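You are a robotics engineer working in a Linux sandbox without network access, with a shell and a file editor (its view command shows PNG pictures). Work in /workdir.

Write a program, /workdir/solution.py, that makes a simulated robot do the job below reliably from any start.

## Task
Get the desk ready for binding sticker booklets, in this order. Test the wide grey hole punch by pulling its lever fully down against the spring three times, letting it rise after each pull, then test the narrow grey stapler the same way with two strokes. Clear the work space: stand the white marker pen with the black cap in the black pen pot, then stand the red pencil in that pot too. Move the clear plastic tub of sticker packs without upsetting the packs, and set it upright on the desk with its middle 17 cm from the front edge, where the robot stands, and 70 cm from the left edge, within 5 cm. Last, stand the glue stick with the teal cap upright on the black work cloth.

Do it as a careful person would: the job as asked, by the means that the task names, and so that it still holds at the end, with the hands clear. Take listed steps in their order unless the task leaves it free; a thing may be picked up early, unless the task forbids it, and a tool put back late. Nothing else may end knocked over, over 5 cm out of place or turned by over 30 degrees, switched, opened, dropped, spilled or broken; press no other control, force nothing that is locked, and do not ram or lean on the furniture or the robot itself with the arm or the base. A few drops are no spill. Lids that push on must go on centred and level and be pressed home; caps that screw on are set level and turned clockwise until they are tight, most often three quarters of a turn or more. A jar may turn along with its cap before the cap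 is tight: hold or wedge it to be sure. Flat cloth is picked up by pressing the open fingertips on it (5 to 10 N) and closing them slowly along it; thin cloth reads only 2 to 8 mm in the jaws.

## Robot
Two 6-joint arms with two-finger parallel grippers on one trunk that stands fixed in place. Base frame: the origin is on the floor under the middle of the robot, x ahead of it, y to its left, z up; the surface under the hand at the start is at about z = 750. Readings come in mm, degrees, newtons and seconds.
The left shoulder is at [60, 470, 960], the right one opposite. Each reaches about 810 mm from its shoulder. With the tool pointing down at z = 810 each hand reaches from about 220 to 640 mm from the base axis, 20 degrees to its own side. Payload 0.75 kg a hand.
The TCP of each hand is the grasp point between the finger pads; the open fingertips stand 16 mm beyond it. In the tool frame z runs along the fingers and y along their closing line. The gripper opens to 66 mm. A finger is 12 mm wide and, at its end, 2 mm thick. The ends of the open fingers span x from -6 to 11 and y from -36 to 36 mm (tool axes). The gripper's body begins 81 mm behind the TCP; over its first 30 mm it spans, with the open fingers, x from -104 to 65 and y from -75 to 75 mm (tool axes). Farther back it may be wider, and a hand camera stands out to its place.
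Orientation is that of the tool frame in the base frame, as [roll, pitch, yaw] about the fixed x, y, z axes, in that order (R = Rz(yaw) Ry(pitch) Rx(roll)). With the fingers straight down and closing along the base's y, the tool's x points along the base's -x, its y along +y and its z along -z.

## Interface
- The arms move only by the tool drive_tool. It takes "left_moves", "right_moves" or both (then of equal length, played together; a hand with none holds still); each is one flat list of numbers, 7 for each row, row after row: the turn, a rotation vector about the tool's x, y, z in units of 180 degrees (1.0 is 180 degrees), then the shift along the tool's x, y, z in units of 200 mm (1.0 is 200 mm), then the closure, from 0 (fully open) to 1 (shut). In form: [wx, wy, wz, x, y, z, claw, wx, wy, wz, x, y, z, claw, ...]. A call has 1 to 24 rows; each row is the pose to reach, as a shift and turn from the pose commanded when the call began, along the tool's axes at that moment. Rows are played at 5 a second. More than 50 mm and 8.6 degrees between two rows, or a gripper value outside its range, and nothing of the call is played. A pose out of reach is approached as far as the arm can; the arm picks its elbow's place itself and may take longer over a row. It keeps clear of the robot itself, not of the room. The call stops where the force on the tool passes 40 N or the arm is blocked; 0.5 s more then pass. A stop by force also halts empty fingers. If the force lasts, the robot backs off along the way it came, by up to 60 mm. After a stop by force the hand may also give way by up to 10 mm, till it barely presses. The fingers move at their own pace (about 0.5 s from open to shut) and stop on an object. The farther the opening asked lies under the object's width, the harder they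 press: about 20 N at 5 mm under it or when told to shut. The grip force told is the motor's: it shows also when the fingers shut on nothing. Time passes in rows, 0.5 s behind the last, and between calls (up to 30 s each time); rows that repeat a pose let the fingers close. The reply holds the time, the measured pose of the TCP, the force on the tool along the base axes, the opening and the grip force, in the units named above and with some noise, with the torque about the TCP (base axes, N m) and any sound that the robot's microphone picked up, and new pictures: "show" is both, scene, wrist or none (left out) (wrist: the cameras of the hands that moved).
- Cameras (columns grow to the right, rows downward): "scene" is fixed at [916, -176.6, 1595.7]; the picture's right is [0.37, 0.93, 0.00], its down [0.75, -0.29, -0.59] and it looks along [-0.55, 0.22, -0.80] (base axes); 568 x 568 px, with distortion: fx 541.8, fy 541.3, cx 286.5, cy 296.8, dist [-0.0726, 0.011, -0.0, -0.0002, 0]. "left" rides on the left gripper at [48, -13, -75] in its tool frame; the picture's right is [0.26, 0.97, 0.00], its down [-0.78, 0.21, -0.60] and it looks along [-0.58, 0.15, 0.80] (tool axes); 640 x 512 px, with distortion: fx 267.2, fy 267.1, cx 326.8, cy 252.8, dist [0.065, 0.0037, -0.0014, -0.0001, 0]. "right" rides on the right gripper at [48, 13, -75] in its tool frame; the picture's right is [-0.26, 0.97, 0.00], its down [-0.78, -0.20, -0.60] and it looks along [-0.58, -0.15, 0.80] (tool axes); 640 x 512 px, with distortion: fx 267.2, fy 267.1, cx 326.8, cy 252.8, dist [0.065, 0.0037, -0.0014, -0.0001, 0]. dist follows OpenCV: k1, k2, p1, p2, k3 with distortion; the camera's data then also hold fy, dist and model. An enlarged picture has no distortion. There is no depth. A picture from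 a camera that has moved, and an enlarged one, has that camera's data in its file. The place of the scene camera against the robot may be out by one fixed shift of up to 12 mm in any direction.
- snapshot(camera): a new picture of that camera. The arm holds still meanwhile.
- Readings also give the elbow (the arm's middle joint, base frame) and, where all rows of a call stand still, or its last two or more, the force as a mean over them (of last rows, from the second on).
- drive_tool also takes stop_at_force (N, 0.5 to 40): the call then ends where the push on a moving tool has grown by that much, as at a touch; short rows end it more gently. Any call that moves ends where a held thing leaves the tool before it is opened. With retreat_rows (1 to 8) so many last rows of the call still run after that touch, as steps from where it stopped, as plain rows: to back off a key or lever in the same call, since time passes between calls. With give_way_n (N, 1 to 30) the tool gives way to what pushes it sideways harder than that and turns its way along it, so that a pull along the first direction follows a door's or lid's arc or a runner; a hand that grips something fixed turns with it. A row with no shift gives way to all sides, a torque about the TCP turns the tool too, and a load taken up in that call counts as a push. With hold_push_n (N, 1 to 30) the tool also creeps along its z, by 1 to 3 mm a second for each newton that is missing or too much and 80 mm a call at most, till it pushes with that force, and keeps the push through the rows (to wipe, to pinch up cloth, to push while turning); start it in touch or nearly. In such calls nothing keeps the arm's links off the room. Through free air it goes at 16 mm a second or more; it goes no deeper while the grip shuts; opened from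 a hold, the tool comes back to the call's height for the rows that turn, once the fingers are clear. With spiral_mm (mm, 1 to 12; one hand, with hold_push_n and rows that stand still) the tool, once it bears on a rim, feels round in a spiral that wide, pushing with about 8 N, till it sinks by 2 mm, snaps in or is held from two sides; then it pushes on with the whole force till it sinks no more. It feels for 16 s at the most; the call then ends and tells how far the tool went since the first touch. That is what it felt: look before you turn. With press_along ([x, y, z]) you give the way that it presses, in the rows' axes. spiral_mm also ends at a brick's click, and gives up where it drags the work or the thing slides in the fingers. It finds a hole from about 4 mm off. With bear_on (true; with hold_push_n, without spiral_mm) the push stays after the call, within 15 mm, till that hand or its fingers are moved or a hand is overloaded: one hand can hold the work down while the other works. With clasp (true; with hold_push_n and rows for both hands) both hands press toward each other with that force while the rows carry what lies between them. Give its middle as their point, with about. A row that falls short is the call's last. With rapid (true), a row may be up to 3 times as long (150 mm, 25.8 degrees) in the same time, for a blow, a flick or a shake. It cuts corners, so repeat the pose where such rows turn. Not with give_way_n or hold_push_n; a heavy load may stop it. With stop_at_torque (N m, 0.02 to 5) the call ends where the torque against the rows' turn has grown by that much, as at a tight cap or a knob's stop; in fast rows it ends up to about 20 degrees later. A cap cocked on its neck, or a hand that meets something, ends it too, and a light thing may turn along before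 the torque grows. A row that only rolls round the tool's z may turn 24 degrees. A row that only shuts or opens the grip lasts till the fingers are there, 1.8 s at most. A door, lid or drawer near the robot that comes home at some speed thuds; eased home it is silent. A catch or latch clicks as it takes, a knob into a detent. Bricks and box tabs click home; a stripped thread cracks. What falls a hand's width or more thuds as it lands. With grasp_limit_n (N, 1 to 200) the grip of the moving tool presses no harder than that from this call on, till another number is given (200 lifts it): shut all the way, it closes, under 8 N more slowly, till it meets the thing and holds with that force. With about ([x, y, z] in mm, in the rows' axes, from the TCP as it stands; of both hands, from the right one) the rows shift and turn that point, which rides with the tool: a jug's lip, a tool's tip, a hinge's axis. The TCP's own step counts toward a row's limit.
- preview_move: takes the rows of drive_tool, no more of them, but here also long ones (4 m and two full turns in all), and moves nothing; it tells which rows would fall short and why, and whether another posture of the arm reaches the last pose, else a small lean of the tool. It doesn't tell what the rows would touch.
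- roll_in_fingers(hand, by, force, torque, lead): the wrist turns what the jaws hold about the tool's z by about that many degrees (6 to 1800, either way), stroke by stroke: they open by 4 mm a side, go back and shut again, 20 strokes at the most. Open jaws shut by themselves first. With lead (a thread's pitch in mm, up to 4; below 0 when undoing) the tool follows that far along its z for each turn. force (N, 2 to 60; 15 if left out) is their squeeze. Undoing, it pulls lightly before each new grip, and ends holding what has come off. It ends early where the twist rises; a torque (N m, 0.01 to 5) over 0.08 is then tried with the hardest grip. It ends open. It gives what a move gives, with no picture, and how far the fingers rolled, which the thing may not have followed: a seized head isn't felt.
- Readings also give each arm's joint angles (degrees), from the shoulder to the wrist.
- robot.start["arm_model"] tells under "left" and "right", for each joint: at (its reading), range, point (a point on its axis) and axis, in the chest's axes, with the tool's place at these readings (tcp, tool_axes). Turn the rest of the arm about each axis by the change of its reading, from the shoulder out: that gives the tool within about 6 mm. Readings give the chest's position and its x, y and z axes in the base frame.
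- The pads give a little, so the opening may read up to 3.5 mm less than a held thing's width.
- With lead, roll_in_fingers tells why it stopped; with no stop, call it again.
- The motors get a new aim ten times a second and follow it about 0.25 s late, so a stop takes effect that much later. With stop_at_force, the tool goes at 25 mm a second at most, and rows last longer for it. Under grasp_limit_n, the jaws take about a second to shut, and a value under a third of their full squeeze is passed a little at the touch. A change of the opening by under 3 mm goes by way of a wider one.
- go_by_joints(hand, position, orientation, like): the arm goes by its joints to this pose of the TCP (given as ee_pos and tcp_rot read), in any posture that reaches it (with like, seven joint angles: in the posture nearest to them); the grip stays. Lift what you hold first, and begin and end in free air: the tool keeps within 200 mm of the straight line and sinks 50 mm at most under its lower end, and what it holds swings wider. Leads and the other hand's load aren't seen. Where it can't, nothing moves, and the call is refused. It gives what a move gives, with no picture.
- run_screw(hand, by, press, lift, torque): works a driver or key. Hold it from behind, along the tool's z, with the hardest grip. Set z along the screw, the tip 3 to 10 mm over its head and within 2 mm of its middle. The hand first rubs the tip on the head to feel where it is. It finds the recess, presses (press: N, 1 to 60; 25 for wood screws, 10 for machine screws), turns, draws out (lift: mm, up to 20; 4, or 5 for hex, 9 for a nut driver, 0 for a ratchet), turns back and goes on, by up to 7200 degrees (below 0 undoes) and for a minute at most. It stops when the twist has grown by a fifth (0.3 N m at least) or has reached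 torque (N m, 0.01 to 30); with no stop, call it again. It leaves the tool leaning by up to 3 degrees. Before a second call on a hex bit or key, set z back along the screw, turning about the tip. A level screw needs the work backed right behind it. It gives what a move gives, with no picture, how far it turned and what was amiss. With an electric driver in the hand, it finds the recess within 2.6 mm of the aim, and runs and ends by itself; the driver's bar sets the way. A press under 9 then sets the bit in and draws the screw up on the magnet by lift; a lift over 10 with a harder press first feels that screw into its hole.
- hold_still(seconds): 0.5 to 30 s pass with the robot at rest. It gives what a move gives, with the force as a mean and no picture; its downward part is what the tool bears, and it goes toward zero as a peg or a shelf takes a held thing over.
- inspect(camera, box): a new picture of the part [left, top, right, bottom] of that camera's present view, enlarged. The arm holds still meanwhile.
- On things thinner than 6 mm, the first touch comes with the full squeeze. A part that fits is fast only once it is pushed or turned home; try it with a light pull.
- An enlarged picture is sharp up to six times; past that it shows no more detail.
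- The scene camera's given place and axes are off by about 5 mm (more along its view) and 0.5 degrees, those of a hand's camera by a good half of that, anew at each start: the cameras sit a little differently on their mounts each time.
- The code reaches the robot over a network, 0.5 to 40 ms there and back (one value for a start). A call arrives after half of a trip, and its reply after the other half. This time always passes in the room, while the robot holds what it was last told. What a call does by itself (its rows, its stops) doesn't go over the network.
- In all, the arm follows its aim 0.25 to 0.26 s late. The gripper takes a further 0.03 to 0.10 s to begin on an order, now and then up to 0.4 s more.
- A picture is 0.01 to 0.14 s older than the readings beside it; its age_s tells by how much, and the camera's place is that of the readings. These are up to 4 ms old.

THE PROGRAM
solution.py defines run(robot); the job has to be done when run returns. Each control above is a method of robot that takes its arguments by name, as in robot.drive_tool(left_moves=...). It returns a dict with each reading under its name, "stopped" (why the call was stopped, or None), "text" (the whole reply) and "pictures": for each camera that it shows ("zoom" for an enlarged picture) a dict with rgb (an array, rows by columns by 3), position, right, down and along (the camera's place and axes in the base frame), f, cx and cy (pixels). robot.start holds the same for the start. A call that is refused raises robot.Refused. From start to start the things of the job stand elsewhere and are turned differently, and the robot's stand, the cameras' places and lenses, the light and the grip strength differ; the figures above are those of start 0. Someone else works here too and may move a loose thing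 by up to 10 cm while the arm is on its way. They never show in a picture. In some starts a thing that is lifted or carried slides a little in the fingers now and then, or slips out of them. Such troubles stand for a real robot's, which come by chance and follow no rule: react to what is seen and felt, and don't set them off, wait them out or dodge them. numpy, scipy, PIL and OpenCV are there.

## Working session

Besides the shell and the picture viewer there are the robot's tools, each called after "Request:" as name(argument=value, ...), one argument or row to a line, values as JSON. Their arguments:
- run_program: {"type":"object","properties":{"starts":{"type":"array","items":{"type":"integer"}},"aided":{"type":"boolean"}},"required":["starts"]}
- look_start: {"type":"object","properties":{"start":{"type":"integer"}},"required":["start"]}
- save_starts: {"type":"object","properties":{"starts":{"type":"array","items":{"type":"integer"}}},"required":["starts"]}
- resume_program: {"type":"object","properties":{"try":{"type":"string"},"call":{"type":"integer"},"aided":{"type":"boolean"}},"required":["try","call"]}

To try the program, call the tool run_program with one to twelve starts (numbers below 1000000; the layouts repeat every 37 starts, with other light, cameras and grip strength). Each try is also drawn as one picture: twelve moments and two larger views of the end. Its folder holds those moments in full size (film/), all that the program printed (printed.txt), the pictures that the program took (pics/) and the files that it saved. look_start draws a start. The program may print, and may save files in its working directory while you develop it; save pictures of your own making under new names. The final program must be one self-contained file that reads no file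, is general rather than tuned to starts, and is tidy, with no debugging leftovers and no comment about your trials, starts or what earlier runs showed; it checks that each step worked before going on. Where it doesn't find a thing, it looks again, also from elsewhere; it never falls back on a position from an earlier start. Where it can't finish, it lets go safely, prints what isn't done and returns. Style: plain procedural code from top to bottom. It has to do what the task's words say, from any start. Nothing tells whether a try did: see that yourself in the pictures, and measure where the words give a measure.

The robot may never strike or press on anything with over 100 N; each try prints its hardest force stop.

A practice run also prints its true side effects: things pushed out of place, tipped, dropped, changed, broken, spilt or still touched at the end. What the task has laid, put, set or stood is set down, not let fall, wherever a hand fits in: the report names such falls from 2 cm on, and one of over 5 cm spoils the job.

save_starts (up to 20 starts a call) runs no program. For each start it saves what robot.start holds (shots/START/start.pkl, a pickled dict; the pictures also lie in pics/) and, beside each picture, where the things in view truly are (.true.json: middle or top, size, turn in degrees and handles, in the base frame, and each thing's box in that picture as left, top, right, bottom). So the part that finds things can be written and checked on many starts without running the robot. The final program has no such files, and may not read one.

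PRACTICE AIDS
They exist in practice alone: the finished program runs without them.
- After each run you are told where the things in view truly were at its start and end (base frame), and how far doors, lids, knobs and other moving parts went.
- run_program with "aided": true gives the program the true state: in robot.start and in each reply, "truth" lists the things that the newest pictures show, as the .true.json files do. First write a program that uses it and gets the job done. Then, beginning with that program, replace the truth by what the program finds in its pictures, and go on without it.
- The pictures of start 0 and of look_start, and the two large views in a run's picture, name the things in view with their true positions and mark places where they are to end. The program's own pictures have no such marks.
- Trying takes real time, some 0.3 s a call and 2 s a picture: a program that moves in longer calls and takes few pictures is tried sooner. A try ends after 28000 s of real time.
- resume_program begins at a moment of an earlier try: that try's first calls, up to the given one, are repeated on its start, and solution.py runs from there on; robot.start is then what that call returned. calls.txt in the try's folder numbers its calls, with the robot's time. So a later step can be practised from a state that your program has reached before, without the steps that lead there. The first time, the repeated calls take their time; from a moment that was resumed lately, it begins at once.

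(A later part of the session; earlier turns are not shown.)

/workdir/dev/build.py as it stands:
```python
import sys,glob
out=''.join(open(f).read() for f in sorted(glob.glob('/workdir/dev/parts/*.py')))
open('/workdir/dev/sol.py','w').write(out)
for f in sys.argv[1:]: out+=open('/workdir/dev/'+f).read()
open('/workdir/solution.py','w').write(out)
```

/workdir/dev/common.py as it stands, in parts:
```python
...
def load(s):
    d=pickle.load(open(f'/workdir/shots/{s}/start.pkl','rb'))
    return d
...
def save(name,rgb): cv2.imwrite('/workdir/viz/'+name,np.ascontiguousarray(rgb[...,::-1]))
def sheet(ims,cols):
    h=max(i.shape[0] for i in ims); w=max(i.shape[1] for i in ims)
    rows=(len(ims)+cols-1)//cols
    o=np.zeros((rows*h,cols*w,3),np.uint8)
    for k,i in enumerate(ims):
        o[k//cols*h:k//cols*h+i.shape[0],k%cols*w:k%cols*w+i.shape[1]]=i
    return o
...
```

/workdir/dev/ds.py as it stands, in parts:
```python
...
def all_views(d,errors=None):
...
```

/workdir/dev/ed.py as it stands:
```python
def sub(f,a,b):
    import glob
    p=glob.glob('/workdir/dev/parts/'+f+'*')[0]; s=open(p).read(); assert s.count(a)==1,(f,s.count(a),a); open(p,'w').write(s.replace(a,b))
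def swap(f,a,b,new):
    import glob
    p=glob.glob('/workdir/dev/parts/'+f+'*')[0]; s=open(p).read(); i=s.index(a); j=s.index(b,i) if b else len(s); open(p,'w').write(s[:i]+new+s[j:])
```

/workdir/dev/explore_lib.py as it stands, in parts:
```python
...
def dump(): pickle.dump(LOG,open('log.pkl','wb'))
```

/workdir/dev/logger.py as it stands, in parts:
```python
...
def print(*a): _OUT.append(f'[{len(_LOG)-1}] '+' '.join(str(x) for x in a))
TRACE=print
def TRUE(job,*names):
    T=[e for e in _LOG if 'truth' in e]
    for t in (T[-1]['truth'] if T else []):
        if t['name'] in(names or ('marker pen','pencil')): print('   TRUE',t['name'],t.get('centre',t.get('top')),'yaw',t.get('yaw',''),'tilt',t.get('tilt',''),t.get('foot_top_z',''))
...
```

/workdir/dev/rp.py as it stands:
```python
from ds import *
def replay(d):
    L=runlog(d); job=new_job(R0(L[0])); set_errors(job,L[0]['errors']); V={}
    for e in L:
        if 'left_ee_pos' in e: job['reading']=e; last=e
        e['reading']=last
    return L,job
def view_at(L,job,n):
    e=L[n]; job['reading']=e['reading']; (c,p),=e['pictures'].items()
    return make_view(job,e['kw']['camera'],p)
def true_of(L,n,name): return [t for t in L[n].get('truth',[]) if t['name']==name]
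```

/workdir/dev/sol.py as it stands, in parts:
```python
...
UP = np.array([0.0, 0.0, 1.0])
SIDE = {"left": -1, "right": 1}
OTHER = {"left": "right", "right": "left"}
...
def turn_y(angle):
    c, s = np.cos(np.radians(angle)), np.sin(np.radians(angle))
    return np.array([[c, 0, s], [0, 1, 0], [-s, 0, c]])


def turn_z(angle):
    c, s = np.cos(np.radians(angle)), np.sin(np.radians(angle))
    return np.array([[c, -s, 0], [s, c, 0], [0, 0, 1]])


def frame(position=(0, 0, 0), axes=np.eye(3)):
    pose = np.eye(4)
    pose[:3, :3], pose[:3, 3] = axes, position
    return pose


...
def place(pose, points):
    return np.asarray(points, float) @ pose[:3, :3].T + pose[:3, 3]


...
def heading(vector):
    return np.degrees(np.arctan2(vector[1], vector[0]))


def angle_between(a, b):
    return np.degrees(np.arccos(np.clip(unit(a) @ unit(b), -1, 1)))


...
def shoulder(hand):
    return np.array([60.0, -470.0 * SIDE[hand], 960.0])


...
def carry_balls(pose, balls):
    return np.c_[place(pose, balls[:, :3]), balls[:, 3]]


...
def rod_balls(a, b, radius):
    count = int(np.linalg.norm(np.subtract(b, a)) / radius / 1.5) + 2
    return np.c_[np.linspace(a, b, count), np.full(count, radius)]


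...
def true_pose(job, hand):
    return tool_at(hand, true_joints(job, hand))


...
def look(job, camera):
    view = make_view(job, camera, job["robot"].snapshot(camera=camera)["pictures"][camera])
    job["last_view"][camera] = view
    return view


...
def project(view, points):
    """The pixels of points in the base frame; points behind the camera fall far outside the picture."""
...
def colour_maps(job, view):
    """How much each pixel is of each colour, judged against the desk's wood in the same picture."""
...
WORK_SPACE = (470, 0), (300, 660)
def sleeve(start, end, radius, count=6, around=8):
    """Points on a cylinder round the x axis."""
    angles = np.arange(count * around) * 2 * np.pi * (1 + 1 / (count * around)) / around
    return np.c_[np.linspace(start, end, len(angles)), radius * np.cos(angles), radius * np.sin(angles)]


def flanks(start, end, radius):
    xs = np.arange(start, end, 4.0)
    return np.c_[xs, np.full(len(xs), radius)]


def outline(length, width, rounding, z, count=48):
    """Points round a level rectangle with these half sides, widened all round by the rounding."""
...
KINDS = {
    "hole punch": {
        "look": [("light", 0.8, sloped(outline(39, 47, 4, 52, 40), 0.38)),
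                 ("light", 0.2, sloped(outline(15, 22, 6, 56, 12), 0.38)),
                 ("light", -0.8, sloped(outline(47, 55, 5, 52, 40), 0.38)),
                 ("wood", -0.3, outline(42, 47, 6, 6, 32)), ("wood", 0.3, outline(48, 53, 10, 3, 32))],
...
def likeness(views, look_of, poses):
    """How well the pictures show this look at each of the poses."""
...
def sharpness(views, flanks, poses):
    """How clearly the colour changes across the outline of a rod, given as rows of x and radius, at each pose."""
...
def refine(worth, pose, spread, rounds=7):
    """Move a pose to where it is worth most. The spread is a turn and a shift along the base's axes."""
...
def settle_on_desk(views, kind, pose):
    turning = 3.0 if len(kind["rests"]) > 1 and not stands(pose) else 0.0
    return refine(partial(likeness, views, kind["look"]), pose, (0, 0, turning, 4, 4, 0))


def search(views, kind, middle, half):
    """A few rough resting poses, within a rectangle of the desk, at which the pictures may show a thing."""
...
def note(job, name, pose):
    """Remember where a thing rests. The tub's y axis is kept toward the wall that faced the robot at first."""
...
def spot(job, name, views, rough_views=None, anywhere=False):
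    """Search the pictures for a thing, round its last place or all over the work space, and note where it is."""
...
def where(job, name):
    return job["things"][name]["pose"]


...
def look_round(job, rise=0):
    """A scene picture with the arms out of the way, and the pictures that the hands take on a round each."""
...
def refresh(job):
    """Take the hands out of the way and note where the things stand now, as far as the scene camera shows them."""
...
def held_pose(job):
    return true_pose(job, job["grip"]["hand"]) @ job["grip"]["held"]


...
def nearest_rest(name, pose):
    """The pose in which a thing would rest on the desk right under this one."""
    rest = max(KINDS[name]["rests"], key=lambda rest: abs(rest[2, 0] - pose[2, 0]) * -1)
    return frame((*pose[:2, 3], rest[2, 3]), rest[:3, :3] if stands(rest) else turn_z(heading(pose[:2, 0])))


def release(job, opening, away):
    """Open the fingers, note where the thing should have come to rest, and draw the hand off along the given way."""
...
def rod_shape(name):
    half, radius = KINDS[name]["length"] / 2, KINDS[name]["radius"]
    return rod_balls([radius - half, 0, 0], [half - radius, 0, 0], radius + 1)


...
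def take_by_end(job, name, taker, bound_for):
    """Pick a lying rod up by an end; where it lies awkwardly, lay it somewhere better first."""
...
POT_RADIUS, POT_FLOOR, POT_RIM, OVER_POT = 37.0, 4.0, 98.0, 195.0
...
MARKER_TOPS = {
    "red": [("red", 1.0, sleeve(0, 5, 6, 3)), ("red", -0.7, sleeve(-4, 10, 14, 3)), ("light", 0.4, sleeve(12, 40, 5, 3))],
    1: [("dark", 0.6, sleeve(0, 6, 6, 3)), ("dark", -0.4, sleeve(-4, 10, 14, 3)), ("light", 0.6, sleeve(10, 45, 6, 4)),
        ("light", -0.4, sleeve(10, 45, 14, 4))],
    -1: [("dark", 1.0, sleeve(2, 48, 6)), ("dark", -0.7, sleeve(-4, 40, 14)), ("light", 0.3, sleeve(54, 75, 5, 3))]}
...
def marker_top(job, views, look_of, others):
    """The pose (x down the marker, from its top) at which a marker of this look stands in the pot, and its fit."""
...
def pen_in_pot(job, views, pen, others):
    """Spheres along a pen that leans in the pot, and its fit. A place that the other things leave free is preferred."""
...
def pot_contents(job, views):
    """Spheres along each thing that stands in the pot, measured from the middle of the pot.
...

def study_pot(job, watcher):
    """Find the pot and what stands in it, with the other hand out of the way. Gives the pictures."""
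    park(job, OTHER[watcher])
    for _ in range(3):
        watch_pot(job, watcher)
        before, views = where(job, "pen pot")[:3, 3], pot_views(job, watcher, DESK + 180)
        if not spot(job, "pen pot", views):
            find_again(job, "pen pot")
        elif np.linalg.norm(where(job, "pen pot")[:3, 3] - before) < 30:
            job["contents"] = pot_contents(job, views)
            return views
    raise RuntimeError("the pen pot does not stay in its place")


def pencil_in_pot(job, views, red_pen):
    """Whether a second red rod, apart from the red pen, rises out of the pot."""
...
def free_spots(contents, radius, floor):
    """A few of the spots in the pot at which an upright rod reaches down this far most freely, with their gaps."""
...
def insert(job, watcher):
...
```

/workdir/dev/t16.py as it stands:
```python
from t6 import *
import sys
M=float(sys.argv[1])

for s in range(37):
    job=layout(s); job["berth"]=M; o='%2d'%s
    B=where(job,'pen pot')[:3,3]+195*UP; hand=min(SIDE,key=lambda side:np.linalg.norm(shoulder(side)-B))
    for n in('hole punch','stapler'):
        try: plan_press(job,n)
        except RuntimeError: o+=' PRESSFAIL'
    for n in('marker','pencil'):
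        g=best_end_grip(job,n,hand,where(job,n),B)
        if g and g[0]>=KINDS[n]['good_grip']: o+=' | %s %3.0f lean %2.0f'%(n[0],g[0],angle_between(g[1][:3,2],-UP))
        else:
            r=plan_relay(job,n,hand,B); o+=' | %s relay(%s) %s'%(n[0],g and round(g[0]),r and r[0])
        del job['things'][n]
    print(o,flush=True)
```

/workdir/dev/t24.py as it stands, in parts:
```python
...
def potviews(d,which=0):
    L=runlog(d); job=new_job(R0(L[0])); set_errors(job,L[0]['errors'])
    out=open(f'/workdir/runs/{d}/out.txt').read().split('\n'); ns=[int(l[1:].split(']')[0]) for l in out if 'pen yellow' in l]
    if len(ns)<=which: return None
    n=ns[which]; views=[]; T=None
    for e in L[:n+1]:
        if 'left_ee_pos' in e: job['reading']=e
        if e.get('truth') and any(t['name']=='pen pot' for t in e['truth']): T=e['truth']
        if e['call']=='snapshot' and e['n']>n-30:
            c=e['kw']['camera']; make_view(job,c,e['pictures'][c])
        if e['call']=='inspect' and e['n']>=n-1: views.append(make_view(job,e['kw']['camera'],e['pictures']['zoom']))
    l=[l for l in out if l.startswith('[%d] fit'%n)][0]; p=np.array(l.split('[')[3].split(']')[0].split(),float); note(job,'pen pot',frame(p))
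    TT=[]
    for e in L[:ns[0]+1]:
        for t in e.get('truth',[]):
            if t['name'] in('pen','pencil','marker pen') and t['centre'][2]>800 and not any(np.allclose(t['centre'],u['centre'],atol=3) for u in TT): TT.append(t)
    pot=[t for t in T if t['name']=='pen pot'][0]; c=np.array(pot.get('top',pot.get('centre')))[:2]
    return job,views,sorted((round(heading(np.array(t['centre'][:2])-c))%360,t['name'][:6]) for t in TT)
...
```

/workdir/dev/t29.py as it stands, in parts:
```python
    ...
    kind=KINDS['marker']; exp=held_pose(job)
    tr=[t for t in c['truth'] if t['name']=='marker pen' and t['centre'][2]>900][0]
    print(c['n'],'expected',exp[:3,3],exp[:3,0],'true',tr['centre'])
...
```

```bash
cd /workdir/dev; (python3 t16.py 8 > o1 2>&1 &); python3 t16.py 13 > o2 2>&1; sleep 15; diff o1 o2; grep -c relay o1 o2; grep relay o2
```

```text
1c1
<  0 | m relay(None) left | p  50 lean 35
---
>  0 | m relay(None) left | p  45 lean 35
20c20
< 19 | m  77 lean 55 | p  46 lean 35
---
> 19 | m  77 lean 55 | p  40 lean 45
22c22
< 21 | m  62 lean 55 | p  51 lean 40
---
> 21 | m  62 lean 55 | p  47 lean 50
27c27
< 26 | m relay(53) right | p  37 lean 25
---
> 26 | m relay(53) right | p relay(None) left
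o1:10
o2:10
 0 | m relay(None) left | p  45 lean 35
 4 | m  79 lean 55 | p relay(None) left
 5 | m relay(None) left | p relay(None) left
 6 | m relay(50) right | p relay(None) left
 8 | m relay(52) left | p  40 lean 35
 9 | m relay(57) left | p  58 lean 50
11 | m relay(None) right | p  56 lean 40
25 | m  77 lean 55 | p relay(None) left
26 | m relay(53) right | p relay(None) left
32 | m  73 lean 50 | p relay(17) left
```

```bash
cd /workdir/dev; cat > t32.py <<'E'
import pickle,glob,sys,numpy as np
for d in sorted(sum([glob.glob('/workdir/runs/'+a) for a in sys.argv[1:]],[])):
    L=pickle.load(open(d+'/log.pkl','rb')); o=d[14:]
    for nm in('hole punch lever','stapler arm'):
        A=[[v for k,v in t.items() if k in('turned_to','angle','turned','at','opening','position')] or t for e in L for t in e.get('truth',[]) if t['name']==nm]
        if not isinstance(A[0],list): print(A[0]); sys.exit()
        A=np.array([a[0] for a in A]); peaks=[];cur=0
        for a in A:
            if a>0.5: cur=max(cur,a)
            elif cur: peaks.append(float(cur)); cur=0
        o+=' %s'%peaks
    F=max(np.linalg.norm(e[h+'_ft_force']) for e in L for h in('left','right') if h+'_ft_force' in e)
    print(o,'maxF %.0f'%F)
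E
python3 t32.py '017_*' '018_*'
```

```text
{'name': 'hole punch lever', 'centre': [330.0, -110.0, 808.0], 'handles': [[303.0, -110.0, 822.0]], 'moves': 'turns', 'axis': [0.0, -1.0, 0.0], 'pivot': [369.0, -110.0, 784.0], 'now': -0.0, 'shut_open': [0.0, 16.0]}
```

```bash
cd /workdir/dev; sed -i "s/('turned_to','angle','turned','at','opening','position')/('now',)/" t32.py; python3 t32.py '017_*' '018_*'
cat > t33.py <<'E'
# false positives of the desk search when the marker and pencil are in the pot; and of the pot checks when they are not
from rp import *
for d in sys.argv[1:]:
    L,job=replay(d); S=[e['n'] for e in L if e['call']=='snapshot' and e['kw']['camera']=='scene']
    v=view_at(L,job,S[-1]); o=d
    for n in('marker','pencil'):
        k=KINDS[n]; fits=[settle_on_desk([v],k,p) for p in search([v],k,*WORK_SPACE)]; p,f=max(fits,key=lambda x:x[1]); o+=' %s %.2f %s'%(n,f,p[:2,3].round())
    Z=[e['n'] for e in L if e['call']=='inspect' and 'study_pot' in e['stack']]
    pot=[t for e in L[:Z[1]+1] for t in e.get('truth',[]) if t['name']=='pen pot'][-1]; note(job,'pen pot',frame((*pot.get('top',pot.get('centre'))[:2],750)))
    views=[view_at(L,job,n) for n in Z[:2]]; spot(job,'pen pot',views)
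    red,_=marker_top(job,views,MARKER_TOPS['red'],[]); o+=' | empty: marker %.2f %.2f'%tuple(marker_top(job,views,MARKER_TOPS[k],[red])[1] for k in(1,-1))
    c=pot_contents(job,views); o+=' pencil %s'%pencil_in_pot(job,views,c['red pen'])
    print(o,flush=True)
E
(python3 t33.py 018_start11 018_start15 018_start16 018_start17 017_start3 017_start7 > o1 2>&1 &); python3 t33.py 018_start18 018_start19 018_start20 018_start21 017_start8 017_start10 > o2 2>&1; sleep 8; cat o1 o2; grep -h "top [-1]" ../runs/01[78]_*/out.txt | awk '{print $NF}' | sort | tr '\n' ' '; echo; grep -h "pencil top" ../runs/01[78]_*/out.txt | awk '{print $NF}' | sort | tr '\n' ' '
```

```text
017_start10 [16.0, 16.0, 16.0] [9.0, 9.0] maxF 28
017_start12 [16.0, 16.0, 16.0] [9.0, 9.0] maxF 27
017_start13 [16.0, 16.0, 16.0] [9.0, 9.0] maxF 27
017_start25 [16.0, 16.0, 16.0] [9.0, 9.0] maxF 27
017_start26 [16.0, 16.0, 16.0] [9.0, 9.0] maxF 29
017_start3 [16.0, 16.0, 16.0] [9.0, 9.0] maxF 31
017_start7 [16.0, 16.0, 16.0] [9.0, 9.0] maxF 31
017_start8 [16.0, 16.0, 16.0] [9.0, 9.0] maxF 29
018_start11 [16.0, 16.0, 16.0] [9.0, 9.0] maxF 30
018_start15 [16.0, 16.0, 16.0] [9.0, 9.0] maxF 29
018_start16 [16.0, 16.0, 16.0] [9.0, 9.0] maxF 34
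018_start17 [16.0, 16.0, 16.0] [9.0, 9.0] maxF 27
018_start18 [16.0, 16.0, 16.0] [9.0, 9.0] maxF 31
018_start19 [16.0, 16.0, 16.0] [9.0, 9.0] maxF 27
018_start20 [16.0, 16.0, 16.0] [9.0, 9.0] maxF 29
018_start21 [16.0, 16.0, 16.0] [9.0, 9.0] maxF 28
018_start11 marker 0.39 [589. 574.] pencil 0.63 [550. 371.] | empty: marker 0.25 0.40 pencil True
018_start15 marker 0.46 [ 693. -157.] pencil 0.60 [559. 345.] | empty: marker 0.29 0.35 pencil True
018_start16 marker 0.47 [702. 602.] pencil 0.68 [463. 364.] | empty: marker 0.35 0.23 pencil True
018_start17 marker 0.41 [ 697. -112.] pencil 0.59 [564. 577.] | empty: marker 0.28 0.31 pencil True
017_start3 marker 0.46 [363.  75.] pencil 0.55 [498. 355.] | empty: marker 0.17 0.47 pencil True
017_start7 marker 0.41 [ 686. -152.] pencil 0.67 [498. 516.] | empty: marker 0.21 0.25 pencil True
018_start18 marker 0.41 [ 696. -134.] pencil 0.56 [637. 404.] | empty: marker 0.16 0.14 pencil True
018_start19 marker 0.45 [370.  85.] pencil 0.43 [602. 352.] | empty: marker 0.23 0.34 pencil True
018_start20 marker 0.39 [ 738. -217.] pencil 0.73 [484. 456.] | empty: marker 0.21 0.32 pencil True
018_start21 marker 0.41 [652. -44.] pencil 0.66 [545. 366.] | empty: marker 0.29 0.25 pencil True
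017_start8 marker 0.35 [343.  74.] pencil 0.68 [461. 454.] | empty: marker 0.24 0.27 pencil True
017_start10 marker 0.43 [ 299. -118.] pencil 0.44 [633. 374.] | empty: marker 0.14 0.34 pencil False
0.35 0.38 0.39 0.45 0.46 0.47 0.48 0.48 0.53 0.56 0.57 0.58 0.6 0.61 0.61 0.62 0.62 0.63 0.64 0.64 0.64 0.65 0.65 0.65 0.66 0.66 0.67 0.67 0.67 0.71 0.71 0.72 
0.47 0.52 0.53 0.57 0.58 0.59 0.62 0.62 0.65 0.72 0.76 0.77 0.77 0.79 0.81 0.81 
```

```bash
cd /workdir/dev; rm -f held_018_start1[1678].pkl; cat > t34.py <<'E'
# dataset of study_pot views: before the marker, after the marker, after the pencil
from rp import *
import pickle,glob
out=[]
for d in sorted(sum([glob.glob('/workdir/runs/'+a) for a in sys.argv[2:]],[])):
    d=d[14:]; L,job=replay(d)
    Z=[e['n'] for e in L if e['call']=='inspect' and 'study_pot' in e['stack']]
    if len(Z)<6: print(d,'short'); continue
    txt=open(f'/workdir/runs/{d}/out.txt').read()
    import re
    key=int(float(re.findall(r'top (-?1)[. ]',txt)[0])); na=int(re.findall(r'\[(\d+)\] top -?1',txt)[0]); na=[n for n in Z[1::2] if n>=na][0]
    rec={'d':d,'key':key,'S':[]}
    for n in (Z[1],na,Z[-1]):
        T=[t for e in L[n-1:n+1] for t in e.get('truth',[])]
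        pot=[t for e in L[:n+1] for t in e.get('truth',[]) if t['name']=='pen pot'][-1]; note(job,'pen pot',frame((*pot.get('top',pot.get('centre'))[:2],750)))
        views=[view_at(L,job,k) for k in (n-1,n)]; spot(job,'pen pot',views)
        for v in views: del v['colours']
        rec['S'].append({'views':views,'pot':where(job,'pen pot'),'truepot':pot.get('top',pot.get('centre')),'T':[t for t in T if t['name'] in('marker pen','pencil','pen')],'wood':dict(job['wood'])})
    out.append(rec); print(d,key,Z[1],na,Z[-1],flush=True)
pickle.dump(out,open(sys.argv[1],'wb'))
E
(python3 t34.py ba1.pkl '018_*' '014_*' > o1 2>&1 &); python3 t34.py ba2.pkl '017_*' '011_*' > o2 2>&1; sleep 5; cat o1 o2 | tr '\n' ';'; ls -la ba?.pkl
```

```text
014_start0 1 99 183 341;014_start25 -1 100 144 208;014_start26 -1 103 156 233;014_start32 1 102 155 226;014_start34 1 97 139 190;014_start4 1 100 142 203;018_start11 -1 95 160 211;018_start15 -1 96 226 292;018_start16 -1 105 148 194;018_start17 -1 96 141 185;018_start18 1 107 166 219;018_start19 -1 99 142 214;018_start20 1 97 144 192;018_start21 1 97 167 213;011_start0 1 96 172 212;011_start14 1 97 137 181;011_start22 -1 94 139 187;011_start26 short;011_start31 1 91 132 174;011_start5 -1 102 224 283;011_start6 1 96 191 255;011_start9 -1 104 168 231;017_start10 1 101 148 201;017_start12 -1 97 139 180;017_start13 1 99 144 187;017_start25 -1 100 153 224;017_start26 -1 105 204 290;017_start3 1 105 151 195;017_start7 1 97 141 218;017_start8 -1 95 162 207;-rw-r--r-- 1 agent agent 191304592 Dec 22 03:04 ba1.pkl
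-rw-r--r-- 1 agent agent 204963890 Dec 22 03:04 ba2.pkl
```

```bash
cd /workdir/dev; cat > t35.py <<'E'
from ds import *
import pickle
def load_ba(f):
    for rec in pickle.load(open(f,'rb')):
        job={'things':{},'potted':{},'contents':{},'tub_front':None}
        for s in rec['S']:
            job['wood']=s['wood']
            for v in s['views']: v['colours']=colour_maps(job,v)
        yield rec,job
        for s in rec['S']:
            for v in s['views']: del v['colours']
def gain(a,b,look_of,poses):
    return likeness(b['views'],look_of,poses)-likeness(a['views'],look_of,frame(a['pot'][:3,3]-b['pot'][:3,3])@poses)
PENCIL_TOP=[("red", 1.0, sleeve(0, 52, 2, 4)), ("red", -0.7, sleeve(0, 52, 8, 4))]
def pencil(a,b,mode):
    pot=b['pot'][:3,3]; sp=np.array([[x,y,0] for x in range(-33,34,3) for y in range(-33,34,3) if np.hypot(x,y)<35])
    feet=np.r_[[[0,0,0]],outline(0,0,16,0,6),outline(0,0,32,0,12)]
    P=np.array([frame(pot+r+POT_RIM*UP,turn_z(heading(r-f))@turn_y(angle_between(r-f+94*UP,UP)-90)) for r in sp for f in feet])
    def worth(P):
        g=np.array([likeness([v],PENCIL_TOP,P)-likeness([u],PENCIL_TOP,frame(a['pot'][:3,3]-pot)@P).clip(0) for u,v in zip(a['views'],b['views'])])
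        return g.mean(0) if mode==0 else g.min(0)
    p,f=refine(worth,P[worth(P).argmax()],(2,2,0,1,1,0),4); return f,p[:3,3]-pot
if __name__=='__main__':
  for rec,job in load_ba(sys.argv[1]):
    a,b,c=rec['S']; note(job,'pen pot',b['pot']); pot=b['pot'][:3,3]
    red,_=marker_top(job,b['views'],MARKER_TOPS['red'],[]); top,fit=marker_top(job,b['views'],MARKER_TOPS[rec['key']],[red])
    mid=place(top,[67,0,0])[:2]-pot[:2]; M=[np.array(t['centre'][:2])-b['truepot'][:2] for t in b['T'] if t['name']=='marker pen']
    print('%-12s key %2d fit %.2f gain %.2f err %4.1f'%(rec['d'],rec['key'],fit,gain(a,b,MARKER_TOPS[rec['key']],top[None])[0],min(np.linalg.norm(m-mid) for m in M)),
      '| pencil neg %.2f %.2f pos %.2f %.2f'%(pencil(a,b,0)[0],pencil(a,b,1)[0],pencil(b,c,0)[0],pencil(b,c,1)[0]),flush=True)
E
(python3 t35.py ba1.pkl > o1 2>&1 &); python3 t35.py ba2.pkl > o2 2>&1; sleep 5; cat o1 o2
```

```text
014_start0   key  1 fit 0.72 gain 0.58 err  2.4 | pencil neg 0.13 0.04 pos 0.42 0.05
014_start25  key -1 fit 0.64 gain 0.67 err  5.0 | pencil neg 0.21 0.05 pos 0.17 0.00
014_start26  key -1 fit 0.56 gain 0.56 err  1.0 | pencil neg 0.18 0.13 pos 0.68 0.64
014_start32  key  1 fit 0.61 gain 0.57 err  1.2 | pencil neg 0.59 0.59 pos 0.43 0.33
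014_start34  key  1 fit 0.75 gain 0.65 err  2.5 | pencil neg 0.16 0.09 pos 0.20 0.04
014_start4   key  1 fit 0.30 gain 0.02 err  7.0 | pencil neg 0.65 0.58 pos 0.33 0.26
018_start11  key -1 fit 0.36 gain 0.01 err 36.7 | pencil neg 0.12 0.05 pos 0.42 0.20
018_start15  key -1 fit 0.67 gain 0.59 err  3.9 | pencil neg 0.19 0.15 pos 0.75 0.70
018_start16  key -1 fit 0.40 gain 0.19 err  8.1 | pencil neg 0.05 0.03 pos 0.78 0.78
018_start17  key -1 fit 0.58 gain 0.31 err 12.1 | pencil neg 0.11 0.04 pos 0.59 0.54
018_start18  key  1 fit 0.46 gain 0.34 err  0.6 | pencil neg 0.21 0.12 pos 0.41 0.31
018_start19  key -1 fit 0.48 gain 0.44 err  6.7 | pencil neg 0.24 0.08 pos 0.80 0.76
018_start20  key  1 fit 0.67 gain 0.60 err  3.4 | pencil neg 0.22 0.05 pos 0.47 0.37
018_start21  key  1 fit 0.70 gain 0.62 err  6.2 | pencil neg 0.18 0.12 pos 0.74 0.72
011_start0   key  1 fit 0.74 gain 0.62 err  5.2 | pencil neg 0.18 0.04 pos 0.35 0.19
011_start14  key  1 fit 0.71 gain 0.54 err  4.4 | pencil neg 0.08 0.03 pos 0.21 0.03
011_start22  key -1 fit 0.59 gain 0.29 err  1.1 | pencil neg 0.40 0.29 pos 0.64 0.46
011_start31  key  1 fit 0.80 gain 0.75 err  1.0 | pencil neg 0.39 0.23 pos 0.58 0.58
011_start5   key -1 fit 0.58 gain 0.55 err  5.2 | pencil neg 0.41 0.05 pos 0.42 0.12
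011_start6   key  1 fit 0.58 gain 0.55 err  4.5 | pencil neg 0.29 0.21 pos 0.52 0.31
011_start9   key -1 fit 0.58 gain 0.41 err  4.4 | pencil neg 0.09 0.03 pos 0.79 0.75
017_start10  key  1 fit 0.60 gain 0.64 err  7.4 | pencil neg 0.07 0.06 pos 0.40 0.28
017_start12  key -1 fit 0.65 gain 0.53 err  1.7 | pencil neg 0.11 0.09 pos 0.58 0.49
017_start13  key  1 fit 0.57 gain 0.45 err  1.6 | pencil neg 0.43 0.29 pos 0.55 0.54
017_start25  key -1 fit 0.72 gain 0.76 err  2.4 | pencil neg 0.13 0.09 pos 0.56 0.45
017_start26  key -1 fit 0.62 gain 0.59 err  1.0 | pencil neg 0.07 0.07 pos 0.61 0.56
017_start3   key  1 fit 0.62 gain 0.57 err  1.0 | pencil neg 0.13 0.10 pos 0.42 0.18
017_start7   key  1 fit 0.66 gain 0.53 err  2.5 | pencil neg 0.13 0.02 pos 0.46 0.42
017_start8   key -1 fit 0.65 gain 0.57 err  1.3 | pencil neg 0.44 0.23 pos 0.50 0.29
```

```bash
cd /workdir/dev; cat > t36.py <<'E'
from t35 import *
ims=[]
for f in('ba1.pkl','ba2.pkl'):
  for rec in pickle.load(open(f,'rb')):
    if rec['d'] in sys.argv[1:]:
        for k in(0,1):
          for s in rec['S']:
            v=s['views'][k]; u,w=project(v,s['pot'][:3,3]+95*UP).astype(int); im=cv2.copyMakeBorder(v['rgb'],200,200,200,200,0)[w+30:w+370,u+90:u+310]; im=np.ascontiguousarray(im); cv2.putText(im,rec['d'],(3,14),0,.45,(255,255,0),1); ims.append(im)
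save('a.png',sheet(ims,6))
E
python3 t36.py 014_start25 014_start34 011_start14 018_start11
```

```text
(no output)
```

View /workdir/viz/a.png

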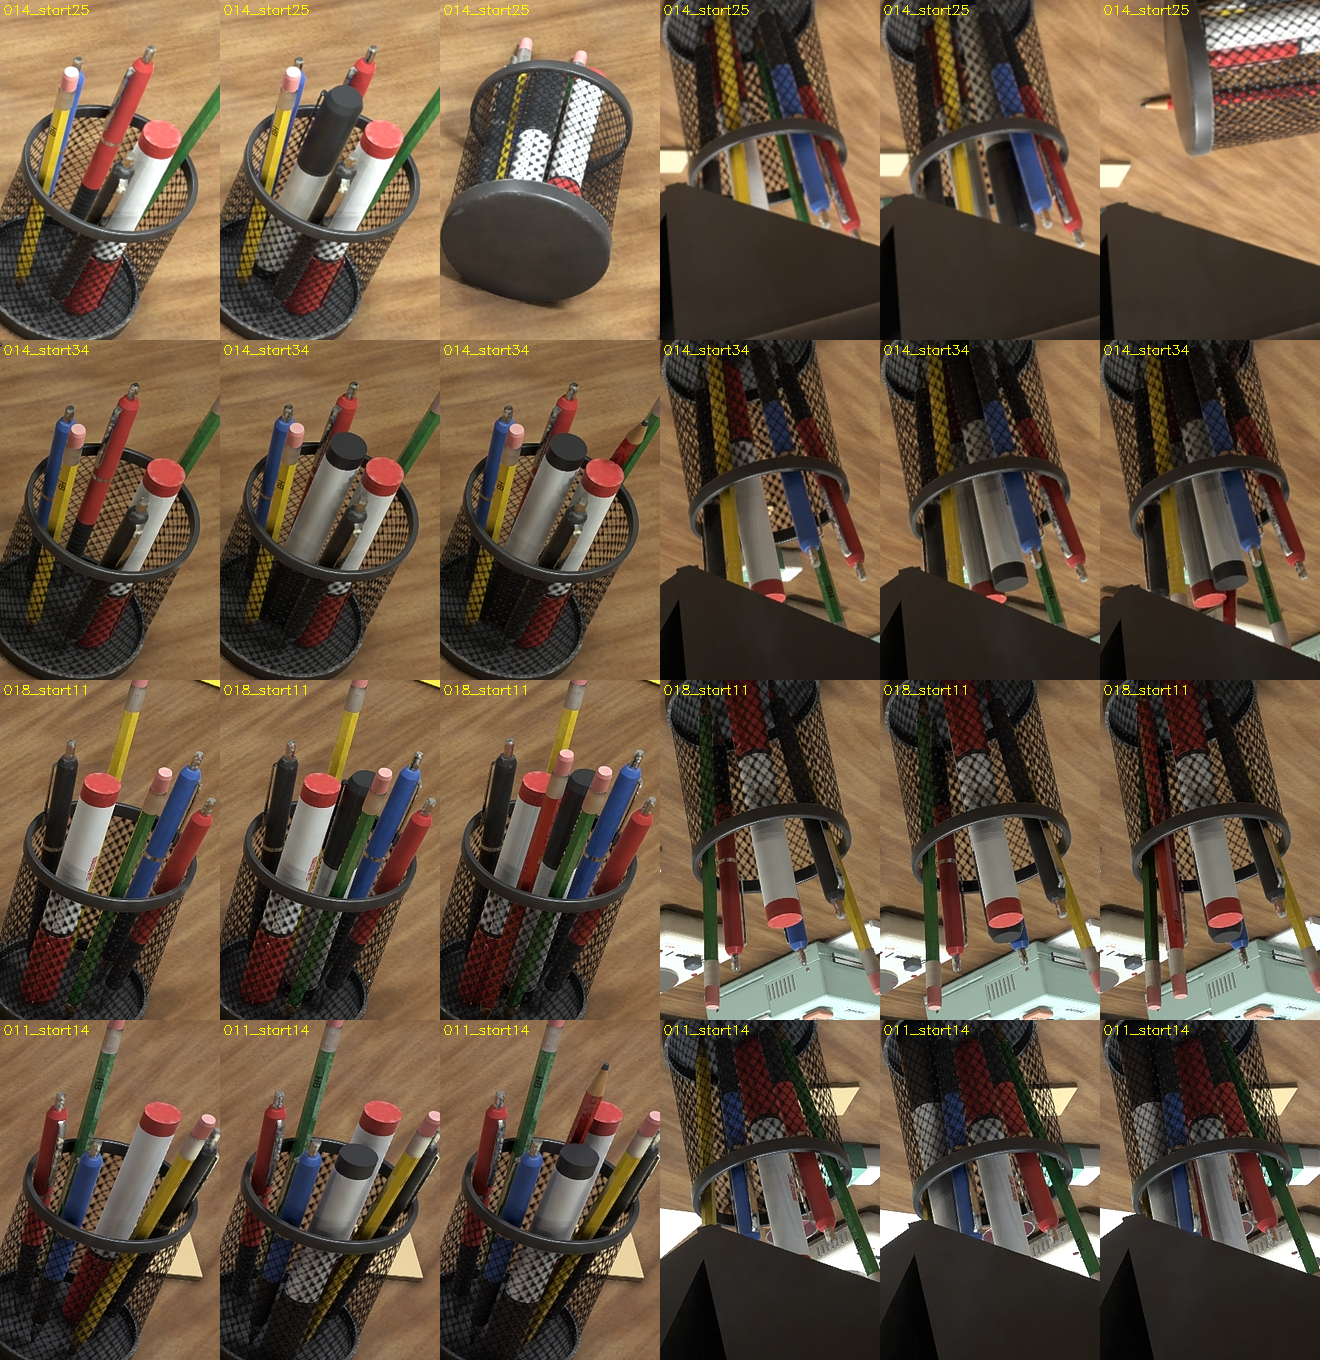

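```bash
cd /workdir/dev; python3 - <<'E'
from ed import sub,swap
swap('70','def marker_top(','def pen_in_pot(','''def novelty(job, name, views, look_of, poses):
    """How much better the pictures show a look in the pot than those taken before the named rod went in."""
    earlier, pot = job["before"][name]
    back = frame(pot - where(job, "pen pot")[:3, 3])
    return likeness(views, look_of, poses) - likeness(earlier, look_of, back @ poses).clip(0)


def rising(foot, through):
    """The frame at a point of a rod, with its x up the rod."""
    return frame(through, turn_z(heading(through - foot)) @ turn_y(angle_between(through - foot, UP) - 90))


def pot_spots(job, height, radius, step=3):
    spots = [(x, y, height) for x in range(-33, 34, step) for y in range(-33, 34, step) if np.hypot(x, y) < radius]
    return where(job, "pen pot")[:3, 3] + spots


def marker_top(job, views, shown, others):
    """The pose (x down the marker, from its top) at which a marker is shown standing in the pot, and its fit."""
    def worth(poses):
        slant = np.degrees(np.hypot(poses[:, 0, 0], poses[:, 1, 0]))
        return shown(poses) + 2 * sharpness(views, flanks(2, 75, 8.5), poses) - 0.03 * np.log1p(slant ** 2)

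    poses = np.array([frame(top, turn_y(90)) for top in pot_spots(job, 139, 35)
                      if all(np.linalg.norm((top - other[:3, 3])[:2]) > 15 for other in others)])
    top, _ = refine(shown, poses[shown(poses).argmax()], (3, 3, 0, 2, 2, 1), 4)
    poses = np.array([rising(foot, top[:3, 3]) @ frame(axes=turn_y(180)) for foot in pot_spots(job, POT_FLOOR, 30)])
    top, _ = refine(worth, poses[worth(poses).argmax()], (1.5, 1.5, 0, 1.5, 1.5, 1), 6)
    return top, shown(top[None])[0]


''')
sub('70','''    for name, key in (("red marker", "red"), ("marker", job["potted"].get("marker"))):
        if key is not None:
            top, fit = marker_top(job, views, MARKER_TOPS[key], tops)
            TRACE("top", key, top[:3, 3] - pot[:3], top[:3, 0] * 57.3, round(float(fit), 2))
            if fit > 0.25:
                tops.append(top)
                contents[name] = carry_balls(top, rod_balls([7, 0, 0], [126, 0, 0], 9.0))
''','''    markers = {"red marker": partial(likeness, views, MARKER_TOPS["red"])}
    if "marker" in job["potted"]:
        markers["marker"] = partial(novelty, job, "marker", views, MARKER_TOPS[job["upper_end"]["marker"]])
    for name, shown in markers.items():
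        top, fit = marker_top(job, views, shown, tops)
        TRACE("top", name, top[:3, 3] - pot[:3], top[:3, 0] * 57.3, round(float(fit), 2))
        if fit > 0.15:
            tops.append(top)
            contents[name] = carry_balls(top, rod_balls([7, 0, 0], [126, 0, 0], 9.0))
''')
swap('70','def pencil_in_pot(','def free_spots(','''def pencil_in_pot(job, views):
    """Whether a thin red rod that was not there before rises out of the pot."""
    shown = partial(novelty, job, "pencil", views, PENCIL_TOP)
    feet, rims = pot_spots(job, POT_FLOOR, 35, 11), pot_spots(job, POT_RIM, 35)
    poses = np.array([rising(foot, rim) for foot in feet for rim in rims])
    best, fit = refine(shown, poses[shown(poses).argmax()], (2, 2, 0, 1, 1, 0), 4)
    TRACE("pencil top", best[:3, 3] - where(job, "pen pot")[:3, 3], round(float(fit), 2))
    return fit > 0.3


''')
sub('70','''

def watch_pot(''','''PENCIL_TOP = [("red", 1.0, sleeve(0, 52, 2, 4)), ("red", -0.7, sleeve(0, 52, 8, 4))]


def watch_pot(''')
E
python3 build.py logger.py; cat > t37.py <<'E'
from t35 import *
import t35,ds
last={}
def tr(*a): last[a[0]]=a
for g in (pencil_in_pot,): g.__globals__['TRACE']=tr
for rec,job in load_ba(sys.argv[1]):
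    a,b,c=rec['S']; job['before']={'marker':(a['views'],a['pot'][:3,3]),'pencil':(b['views'],b['pot'][:3,3])}; o='%-12s key %2d'%(rec['d'],rec['key'])
    for s in(b,c):
        note(job,'pen pot',s['pot']); pot=s['pot'][:3,3]
        red,rf=marker_top(job,s['views'],partial(likeness,s['views'],MARKER_TOPS['red']),[]); top,fit=marker_top(job,s['views'],partial(novelty,job,'marker',s['views'],MARKER_TOPS[rec['key']]),[red])
        M=[np.array(t['centre'][:2])-s['truepot'][:2] for t in s['T'] if t['name']=='marker pen']
        o+=' | red %.2f %4.1f white %.2f %4.1f'%(rf,min(np.linalg.norm(m-place(red,[67,0,0])[:2]+pot[:2]) for m in M),fit,min(np.linalg.norm(m-place(top,[67,0,0])[:2]+pot[:2]) for m in M))
    pencil_in_pot(job,c['views']); print(o,'pencil',last['pencil top'][2],flush=True)
E
(python3 t37.py ba1.pkl > o1 2>&1 &); python3 t37.py ba2.pkl > o2 2>&1; sleep 5; cat o1 o2
```

```text
014_start0   key  1 | red 1.13 24.5 white 0.60  2.4 | red 1.05 24.8 white 0.56  1.9 pencil 0.78
014_start25  key -1 | red 1.18 26.9 white 0.66  2.4 | red 0.52 50.7 white 0.54 53.3 pencil 0.35
014_start26  key -1 | red 1.04 20.9 white 0.55  0.8 | red 1.03 17.1 white 0.65  0.6 pencil 0.71
014_start32  key  1 | red 0.92  5.7 white 0.58  2.8 | red 0.97  4.1 white 0.27 11.6 pencil 0.86
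014_start34  key  1 | red 1.08 23.7 white 0.67  2.7 | red 1.06 23.7 white 0.58  3.0 pencil 0.35
014_start4   key  1 | red 0.96 28.7 white 0.22 16.1 | red 0.96 28.8 white 0.29 14.0 pencil 0.48
018_start11  key -1 | red 1.06 22.6 white 0.22  1.5 | red 0.98 28.5 white 0.18 11.4 pencil 0.43
018_start15  key -1 | red 1.09 26.2 white 0.57  4.3 | red 1.01 21.6 white 0.51  3.5 pencil 0.76
018_start16  key -1 | red 0.96 22.6 white 0.39  4.1 | red 0.89 22.1 white 0.39  4.9 pencil 0.79
018_start17  key -1 | red 0.98 23.3 white 0.37 14.9 | red 0.47 37.2 white 0.28 11.5 pencil 0.59
018_start18  key  1 | red 0.97 21.5 white 0.35  0.8 | red 0.99 21.2 white 0.40  0.3 pencil 0.44
018_start19  key -1 | red 1.05 18.1 white 0.48  7.0 | red 0.99 18.4 white 0.48  7.0 pencil 0.78
018_start20  key  1 | red 0.94 21.6 white 0.58  3.0 | red 0.91 19.2 white 0.49  7.8 pencil 0.56
018_start21  key  1 | red 1.04 22.6 white 0.57  2.4 | red 1.02 21.6 white 0.60  4.0 pencil 0.76
011_start0   key  1 | red 1.06 22.3 white 0.58  2.7 | red 1.09 19.1 white 0.77  1.8 pencil 0.64
011_start14  key  1 | red 0.95 40.0 white 0.55  3.4 | red 0.82 36.3 white 0.50  4.0 pencil 0.43
011_start22  key -1 | red 0.91 57.5 white 0.29  1.0 | red 0.34 31.0 white 0.34  7.4 pencil 0.8
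011_start31  key  1 | red 1.16 45.7 white 0.77  0.6 | red 1.13 48.4 white 0.74  0.9 pencil 0.89
011_start5   key -1 | red 0.55 46.0 white 0.54  6.1 | red 0.61 49.3 white 0.60  6.8 pencil 0.86
011_start6   key  1 | red 1.06 21.7 white 0.56  4.3 | red 0.92 20.7 white 0.64  4.8 pencil 0.55
011_start9   key -1 | red 1.21 22.7 white 0.43  3.2 | red 0.90 33.8 white 0.58  0.6 pencil 0.82
017_start10  key  1 | red 0.61 20.6 white 0.61  7.1 | red 0.59 20.4 white 0.62  4.2 pencil 0.45
017_start12  key -1 | red 0.91 21.7 white 0.52  1.0 | red 0.95 22.6 white 0.52  2.3 pencil 0.6
017_start13  key  1 | red 1.11 48.6 white 0.39  7.4 | red 0.98 49.6 white 0.55  1.6 pencil 0.54
017_start25  key -1 | red 0.83 24.4 white 0.71  2.5 | red 0.84 24.7 white 0.71  2.9 pencil 0.56
017_start26  key -1 | red 1.04 20.6 white 0.55  0.2 | red 1.01 20.2 white 0.54  1.1 pencil 0.61
017_start3   key  1 | red 1.06 19.0 white 0.59  1.2 | red 1.03 14.1 white 0.55  0.5 pencil 0.48
017_start7   key  1 | red 1.05 21.6 white 0.51  2.2 | red 0.83 20.3 white 0.62  9.0 pencil 0.47
017_start8   key -1 | red 0.99 31.3 white 0.56  1.1 | red 1.04 43.3 white 0.54  1.2 pencil 0.49
```

```bash
cd /workdir/dev; python3 - <<'E'
from ed import sub,swap
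swap('70','def stand_in_pot(',None,'''def is_potted(job, name, watcher):
    """Whether a rod that has left the fingers over the pot stands in it. Where the pens hide it, the desk is searched."""
    views = study_pot(job, watcher)
    TRUE(job)
    if pencil_in_pot(job, views) if name == "pencil" else name in job["contents"]:
        return True
    if spot_anywhere(job, name, look_round(job, 15)):
        job["potted"].remove(name)
        return False
    print(f"The {name} does not show in the pot, but it went in there and is nowhere on the desk.")
    return True


def stand_in_pot(job, name):
    hand = nearest_hand(job, "pen pot")
    watcher = OTHER[hand]
    if name in job["potted"] and is_potted(job, name, watcher):
        return
    job["before"][name] = study_pot(job, watcher), where(job, "pen pot")[:3, 3]
    take_by_end(job, name, hand, where(job, "pen pot")[:3, 3] + OVER_POT * UP)
    TRUE(job)
    watch_pot(job, watcher)
    insert(job, watcher)
    if not is_potted(job, name, watcher):
        raise RuntimeError(f"the {name} is not in the pot")
''')
sub('70','''            job["potted"][grip["name"]] = grip["end"]
            release(job, grip["width"] + 6, -50 * true_pose(job, hand)[:3, 2] + 15 * UP)
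            del job["things"][grip["name"]]
''','''            release(job, grip["width"] + 6, -50 * true_pose(job, hand)[:3, 2] + 15 * UP)
''')
sub('70','''            job["grip"]["end"] = end
''','''            job["held_end"][name] = end
''')
sub('70','''    grip = job["grip"]
    return grip["held"] @ frame((-grip["end"] * KINDS[grip["name"]]["length"] / 2, 0, 0), turn_y(90 * grip["end"]))
''','''    name = job["grip"]["name"]
    end = job["held_end"][name]
    return job["grip"]["held"] @ frame((-end * KINDS[name]["length"] / 2, 0, 0), turn_y(90 * end))
''')
sub('70','job["upper_end"]["marker"]','job["held_end"]["marker"]')
sub('85','''job["grip"]["held"][1, 3], job["grip"]["end"] = 0, 1''','''job["grip"]["held"][1, 3], job["held_end"][name] = 0, 1''')
sub('85','''min(SIDE, key=lambda side: np.linalg.norm(shoulder(side) - where(job, "glue stick")[:3, 3]))''','nearest_hand(job, "glue stick")')
sub('65','''    hand = grip["hand"]
    note(job, grip["name"], nearest_rest(grip["name"], held_pose(job)))
''','''    name, hand = grip["name"], grip["hand"]
    rest = nearest_rest(name, held_pose(job))
    if name in job["before"] and np.linalg.norm((rest - where(job, "pen pot"))[:2, 3]) < POT_RADIUS + 12:
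        job["potted"].add(name)
    else:
        note(job, name, rest)
''')
sub('30','''"berth": 8.0''','''"berth": 13.0''')
sub('30','''"strokes": {}, "potted": {}, "contents": {}}''','''"strokes": {}, "held_end": {}, "potted": set(), "before": {}, "contents": {}}''')
sub('55','''        if not any(spot(job, name, views, rough_views, anywhere=True) for rough_views in (views[:1], views)):
''','''        if not spot_anywhere(job, name, views):
''')
swap('55','def find_again(','def refresh(','''def spot_anywhere(job, name, views):
    """Search the pictures of a round for a thing, going first by the scene picture and then by all of them."""
    return any(spot(job, name, views, rough_views, anywhere=True) for rough_views in (views[:1], views))


def find_again(job, name):
    if not spot_anywhere(job, name, look_round(job, 15)):
        raise RuntimeError(f"the {name} was not found")


def nearest_hand(job, name):
    return min(SIDE, key=lambda hand: np.linalg.norm(shoulder(hand) - where(job, name)[:3, 3]))


''')
sub('90','except (RuntimeError, job["robot"].Refused) as trouble:','except Exception as trouble:')
E
python3 build.py logger.py; cat > t38.py <<'E'
from ds import *
for d in sys.argv[1:]:
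    job,V,T,L=all_views(d); N={e['n'] for e in L if 'survey' in e['stack']}; views=[v for v in V if v['n'] in N][:14]; o=d
    for n in('marker','pencil','glue stick'):
        k=KINDS[n]; assert spot_anywhere(job,n,views); p=where(job,n); f=likeness(views,k['look'],p[None])[0]
        W=[]
        for v in views:
            m=np.ones(v['open'].shape,np.float32); b=carry_balls(p,rod_shape(n))
            for px,dep in zip(project(v,b[:,:3]),(b[:,:3]-v['eye'][:3,3])@v['eye'][:3,2]):
                if px[0]>-9000: cv2.circle(m,np.int32(px),int(v['lens'][0,0]*(k['radius']*1.6+4)/dep)+1,0,-1)
            W.append({**v,'colours':{c:(im*m if c!='wood' else im*m+1-m) for c,im in v['colours'].items() if c!='logs'}})
        g=max(settle_on_desk(W,k,q)[1] for R in(W[:1],W) for q in search(R,k,*WORK_SPACE))
        o+=' | %s true %.2f absent %.2f (least %.2f)'%(n,f,g,k['least'])
    print(o,flush=True)
E
(python3 t38.py 018_start11 018_start15 018_start16 018_start17 017_start3 017_start7 > o1 2>&1 &); python3 t38.py 018_start18 018_start19 018_start20 018_start21 017_start8 017_start10 > o2 2>&1; sleep 12; cat o1 o2
```

```text
bash:  8032 Killed                     python3 t38.py 018_start18 018_start19 018_start20 018_start21 017_start8 017_start10 > o2 2>&1
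```

```bash
cd /workdir/dev; pkill -f t38.py; python3 - <<'E'
s=open('t38.py').read()
s=s.replace("from ds import *","from rp import *").replace("job,V,T,L=all_views(d); N={e['n'] for e in L if 'survey' in e['stack']}; views=[v for v in V if v['n'] in N][:14]; o=d","L,job=replay(d); views=[view_at(L,job,e['n']) for e in L if 'look_round' in e['stack'] and e['pictures']][:14]; o=d; del L")
open('t38.py','w').write(s)
E
(python3 t38.py 018_start11 018_start15 018_start16 018_start17 017_start3 017_start7 > o1 2>&1 &); python3 t38.py 018_start18 018_start19 018_start20 018_start21 017_start8 017_start10 > o2 2>&1; sleep 12; cat o1 o2
```

```text
018_start11 | marker true 0.69 absent 0.44 (least 0.45) | pencil true 0.82 absent 0.33 (least 0.52) | glue stick true 0.69 absent 0.22 (least 0.35)
018_start15 | marker true 0.68 absent 0.24 (least 0.45) | pencil true 0.85 absent 0.25 (least 0.52) | glue stick true 0.62 absent 0.23 (least 0.35)
018_start16 | marker true 0.65 absent 0.38 (least 0.45) | pencil true 0.84 absent 0.31 (least 0.52) | glue stick true 0.73 absent 0.22 (least 0.35)
018_start17 | marker true 0.63 absent 0.28 (least 0.45) | pencil true 0.80 absent 0.30 (least 0.52) | glue stick true 0.59 absent 0.23 (least 0.35)
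017_start3 | marker true 0.68 absent 0.24 (least 0.45) | pencil true 0.82 absent 0.50 (least 0.52) | glue stick true 0.62 absent 0.24 (least 0.35)
017_start7 | marker true 0.64 absent 0.26 (least 0.45) | pencil true 0.79 absent 0.54 (least 0.52) | glue stick true 0.62 absent 0.21 (least 0.35)
018_start18 | marker true 0.70 absent 0.27 (least 0.45) | pencil true 0.84 absent 0.26 (least 0.52) | glue stick true 0.59 absent 0.23 (least 0.35)
018_start19 | marker true 0.64 absent 0.28 (least 0.45) | pencil true 0.77 absent 0.26 (least 0.52) | glue stick true 0.58 absent 0.23 (least 0.35)
018_start20 | marker true 0.68 absent 0.27 (least 0.45) | pencil true 0.81 absent 0.48 (least 0.52) | glue stick true 0.61 absent 0.23 (least 0.35)
018_start21 | marker true 0.66 absent 0.26 (least 0.45) | pencil true 0.84 absent 0.26 (least 0.52) | glue stick true 0.63 absent 0.22 (least 0.35)
017_start8 | marker true 0.65 absent 0.26 (least 0.45) | pencil true 0.80 absent 0.27 (least 0.52) | glue stick true 0.62 absent 0.24 (least 0.35)
017_start10 | marker true 0.67 absent 0.28 (least 0.45) | pencil true 0.86 absent 0.30 (least 0.52) | glue stick true 0.57 absent 0.23 (least 0.35)
```

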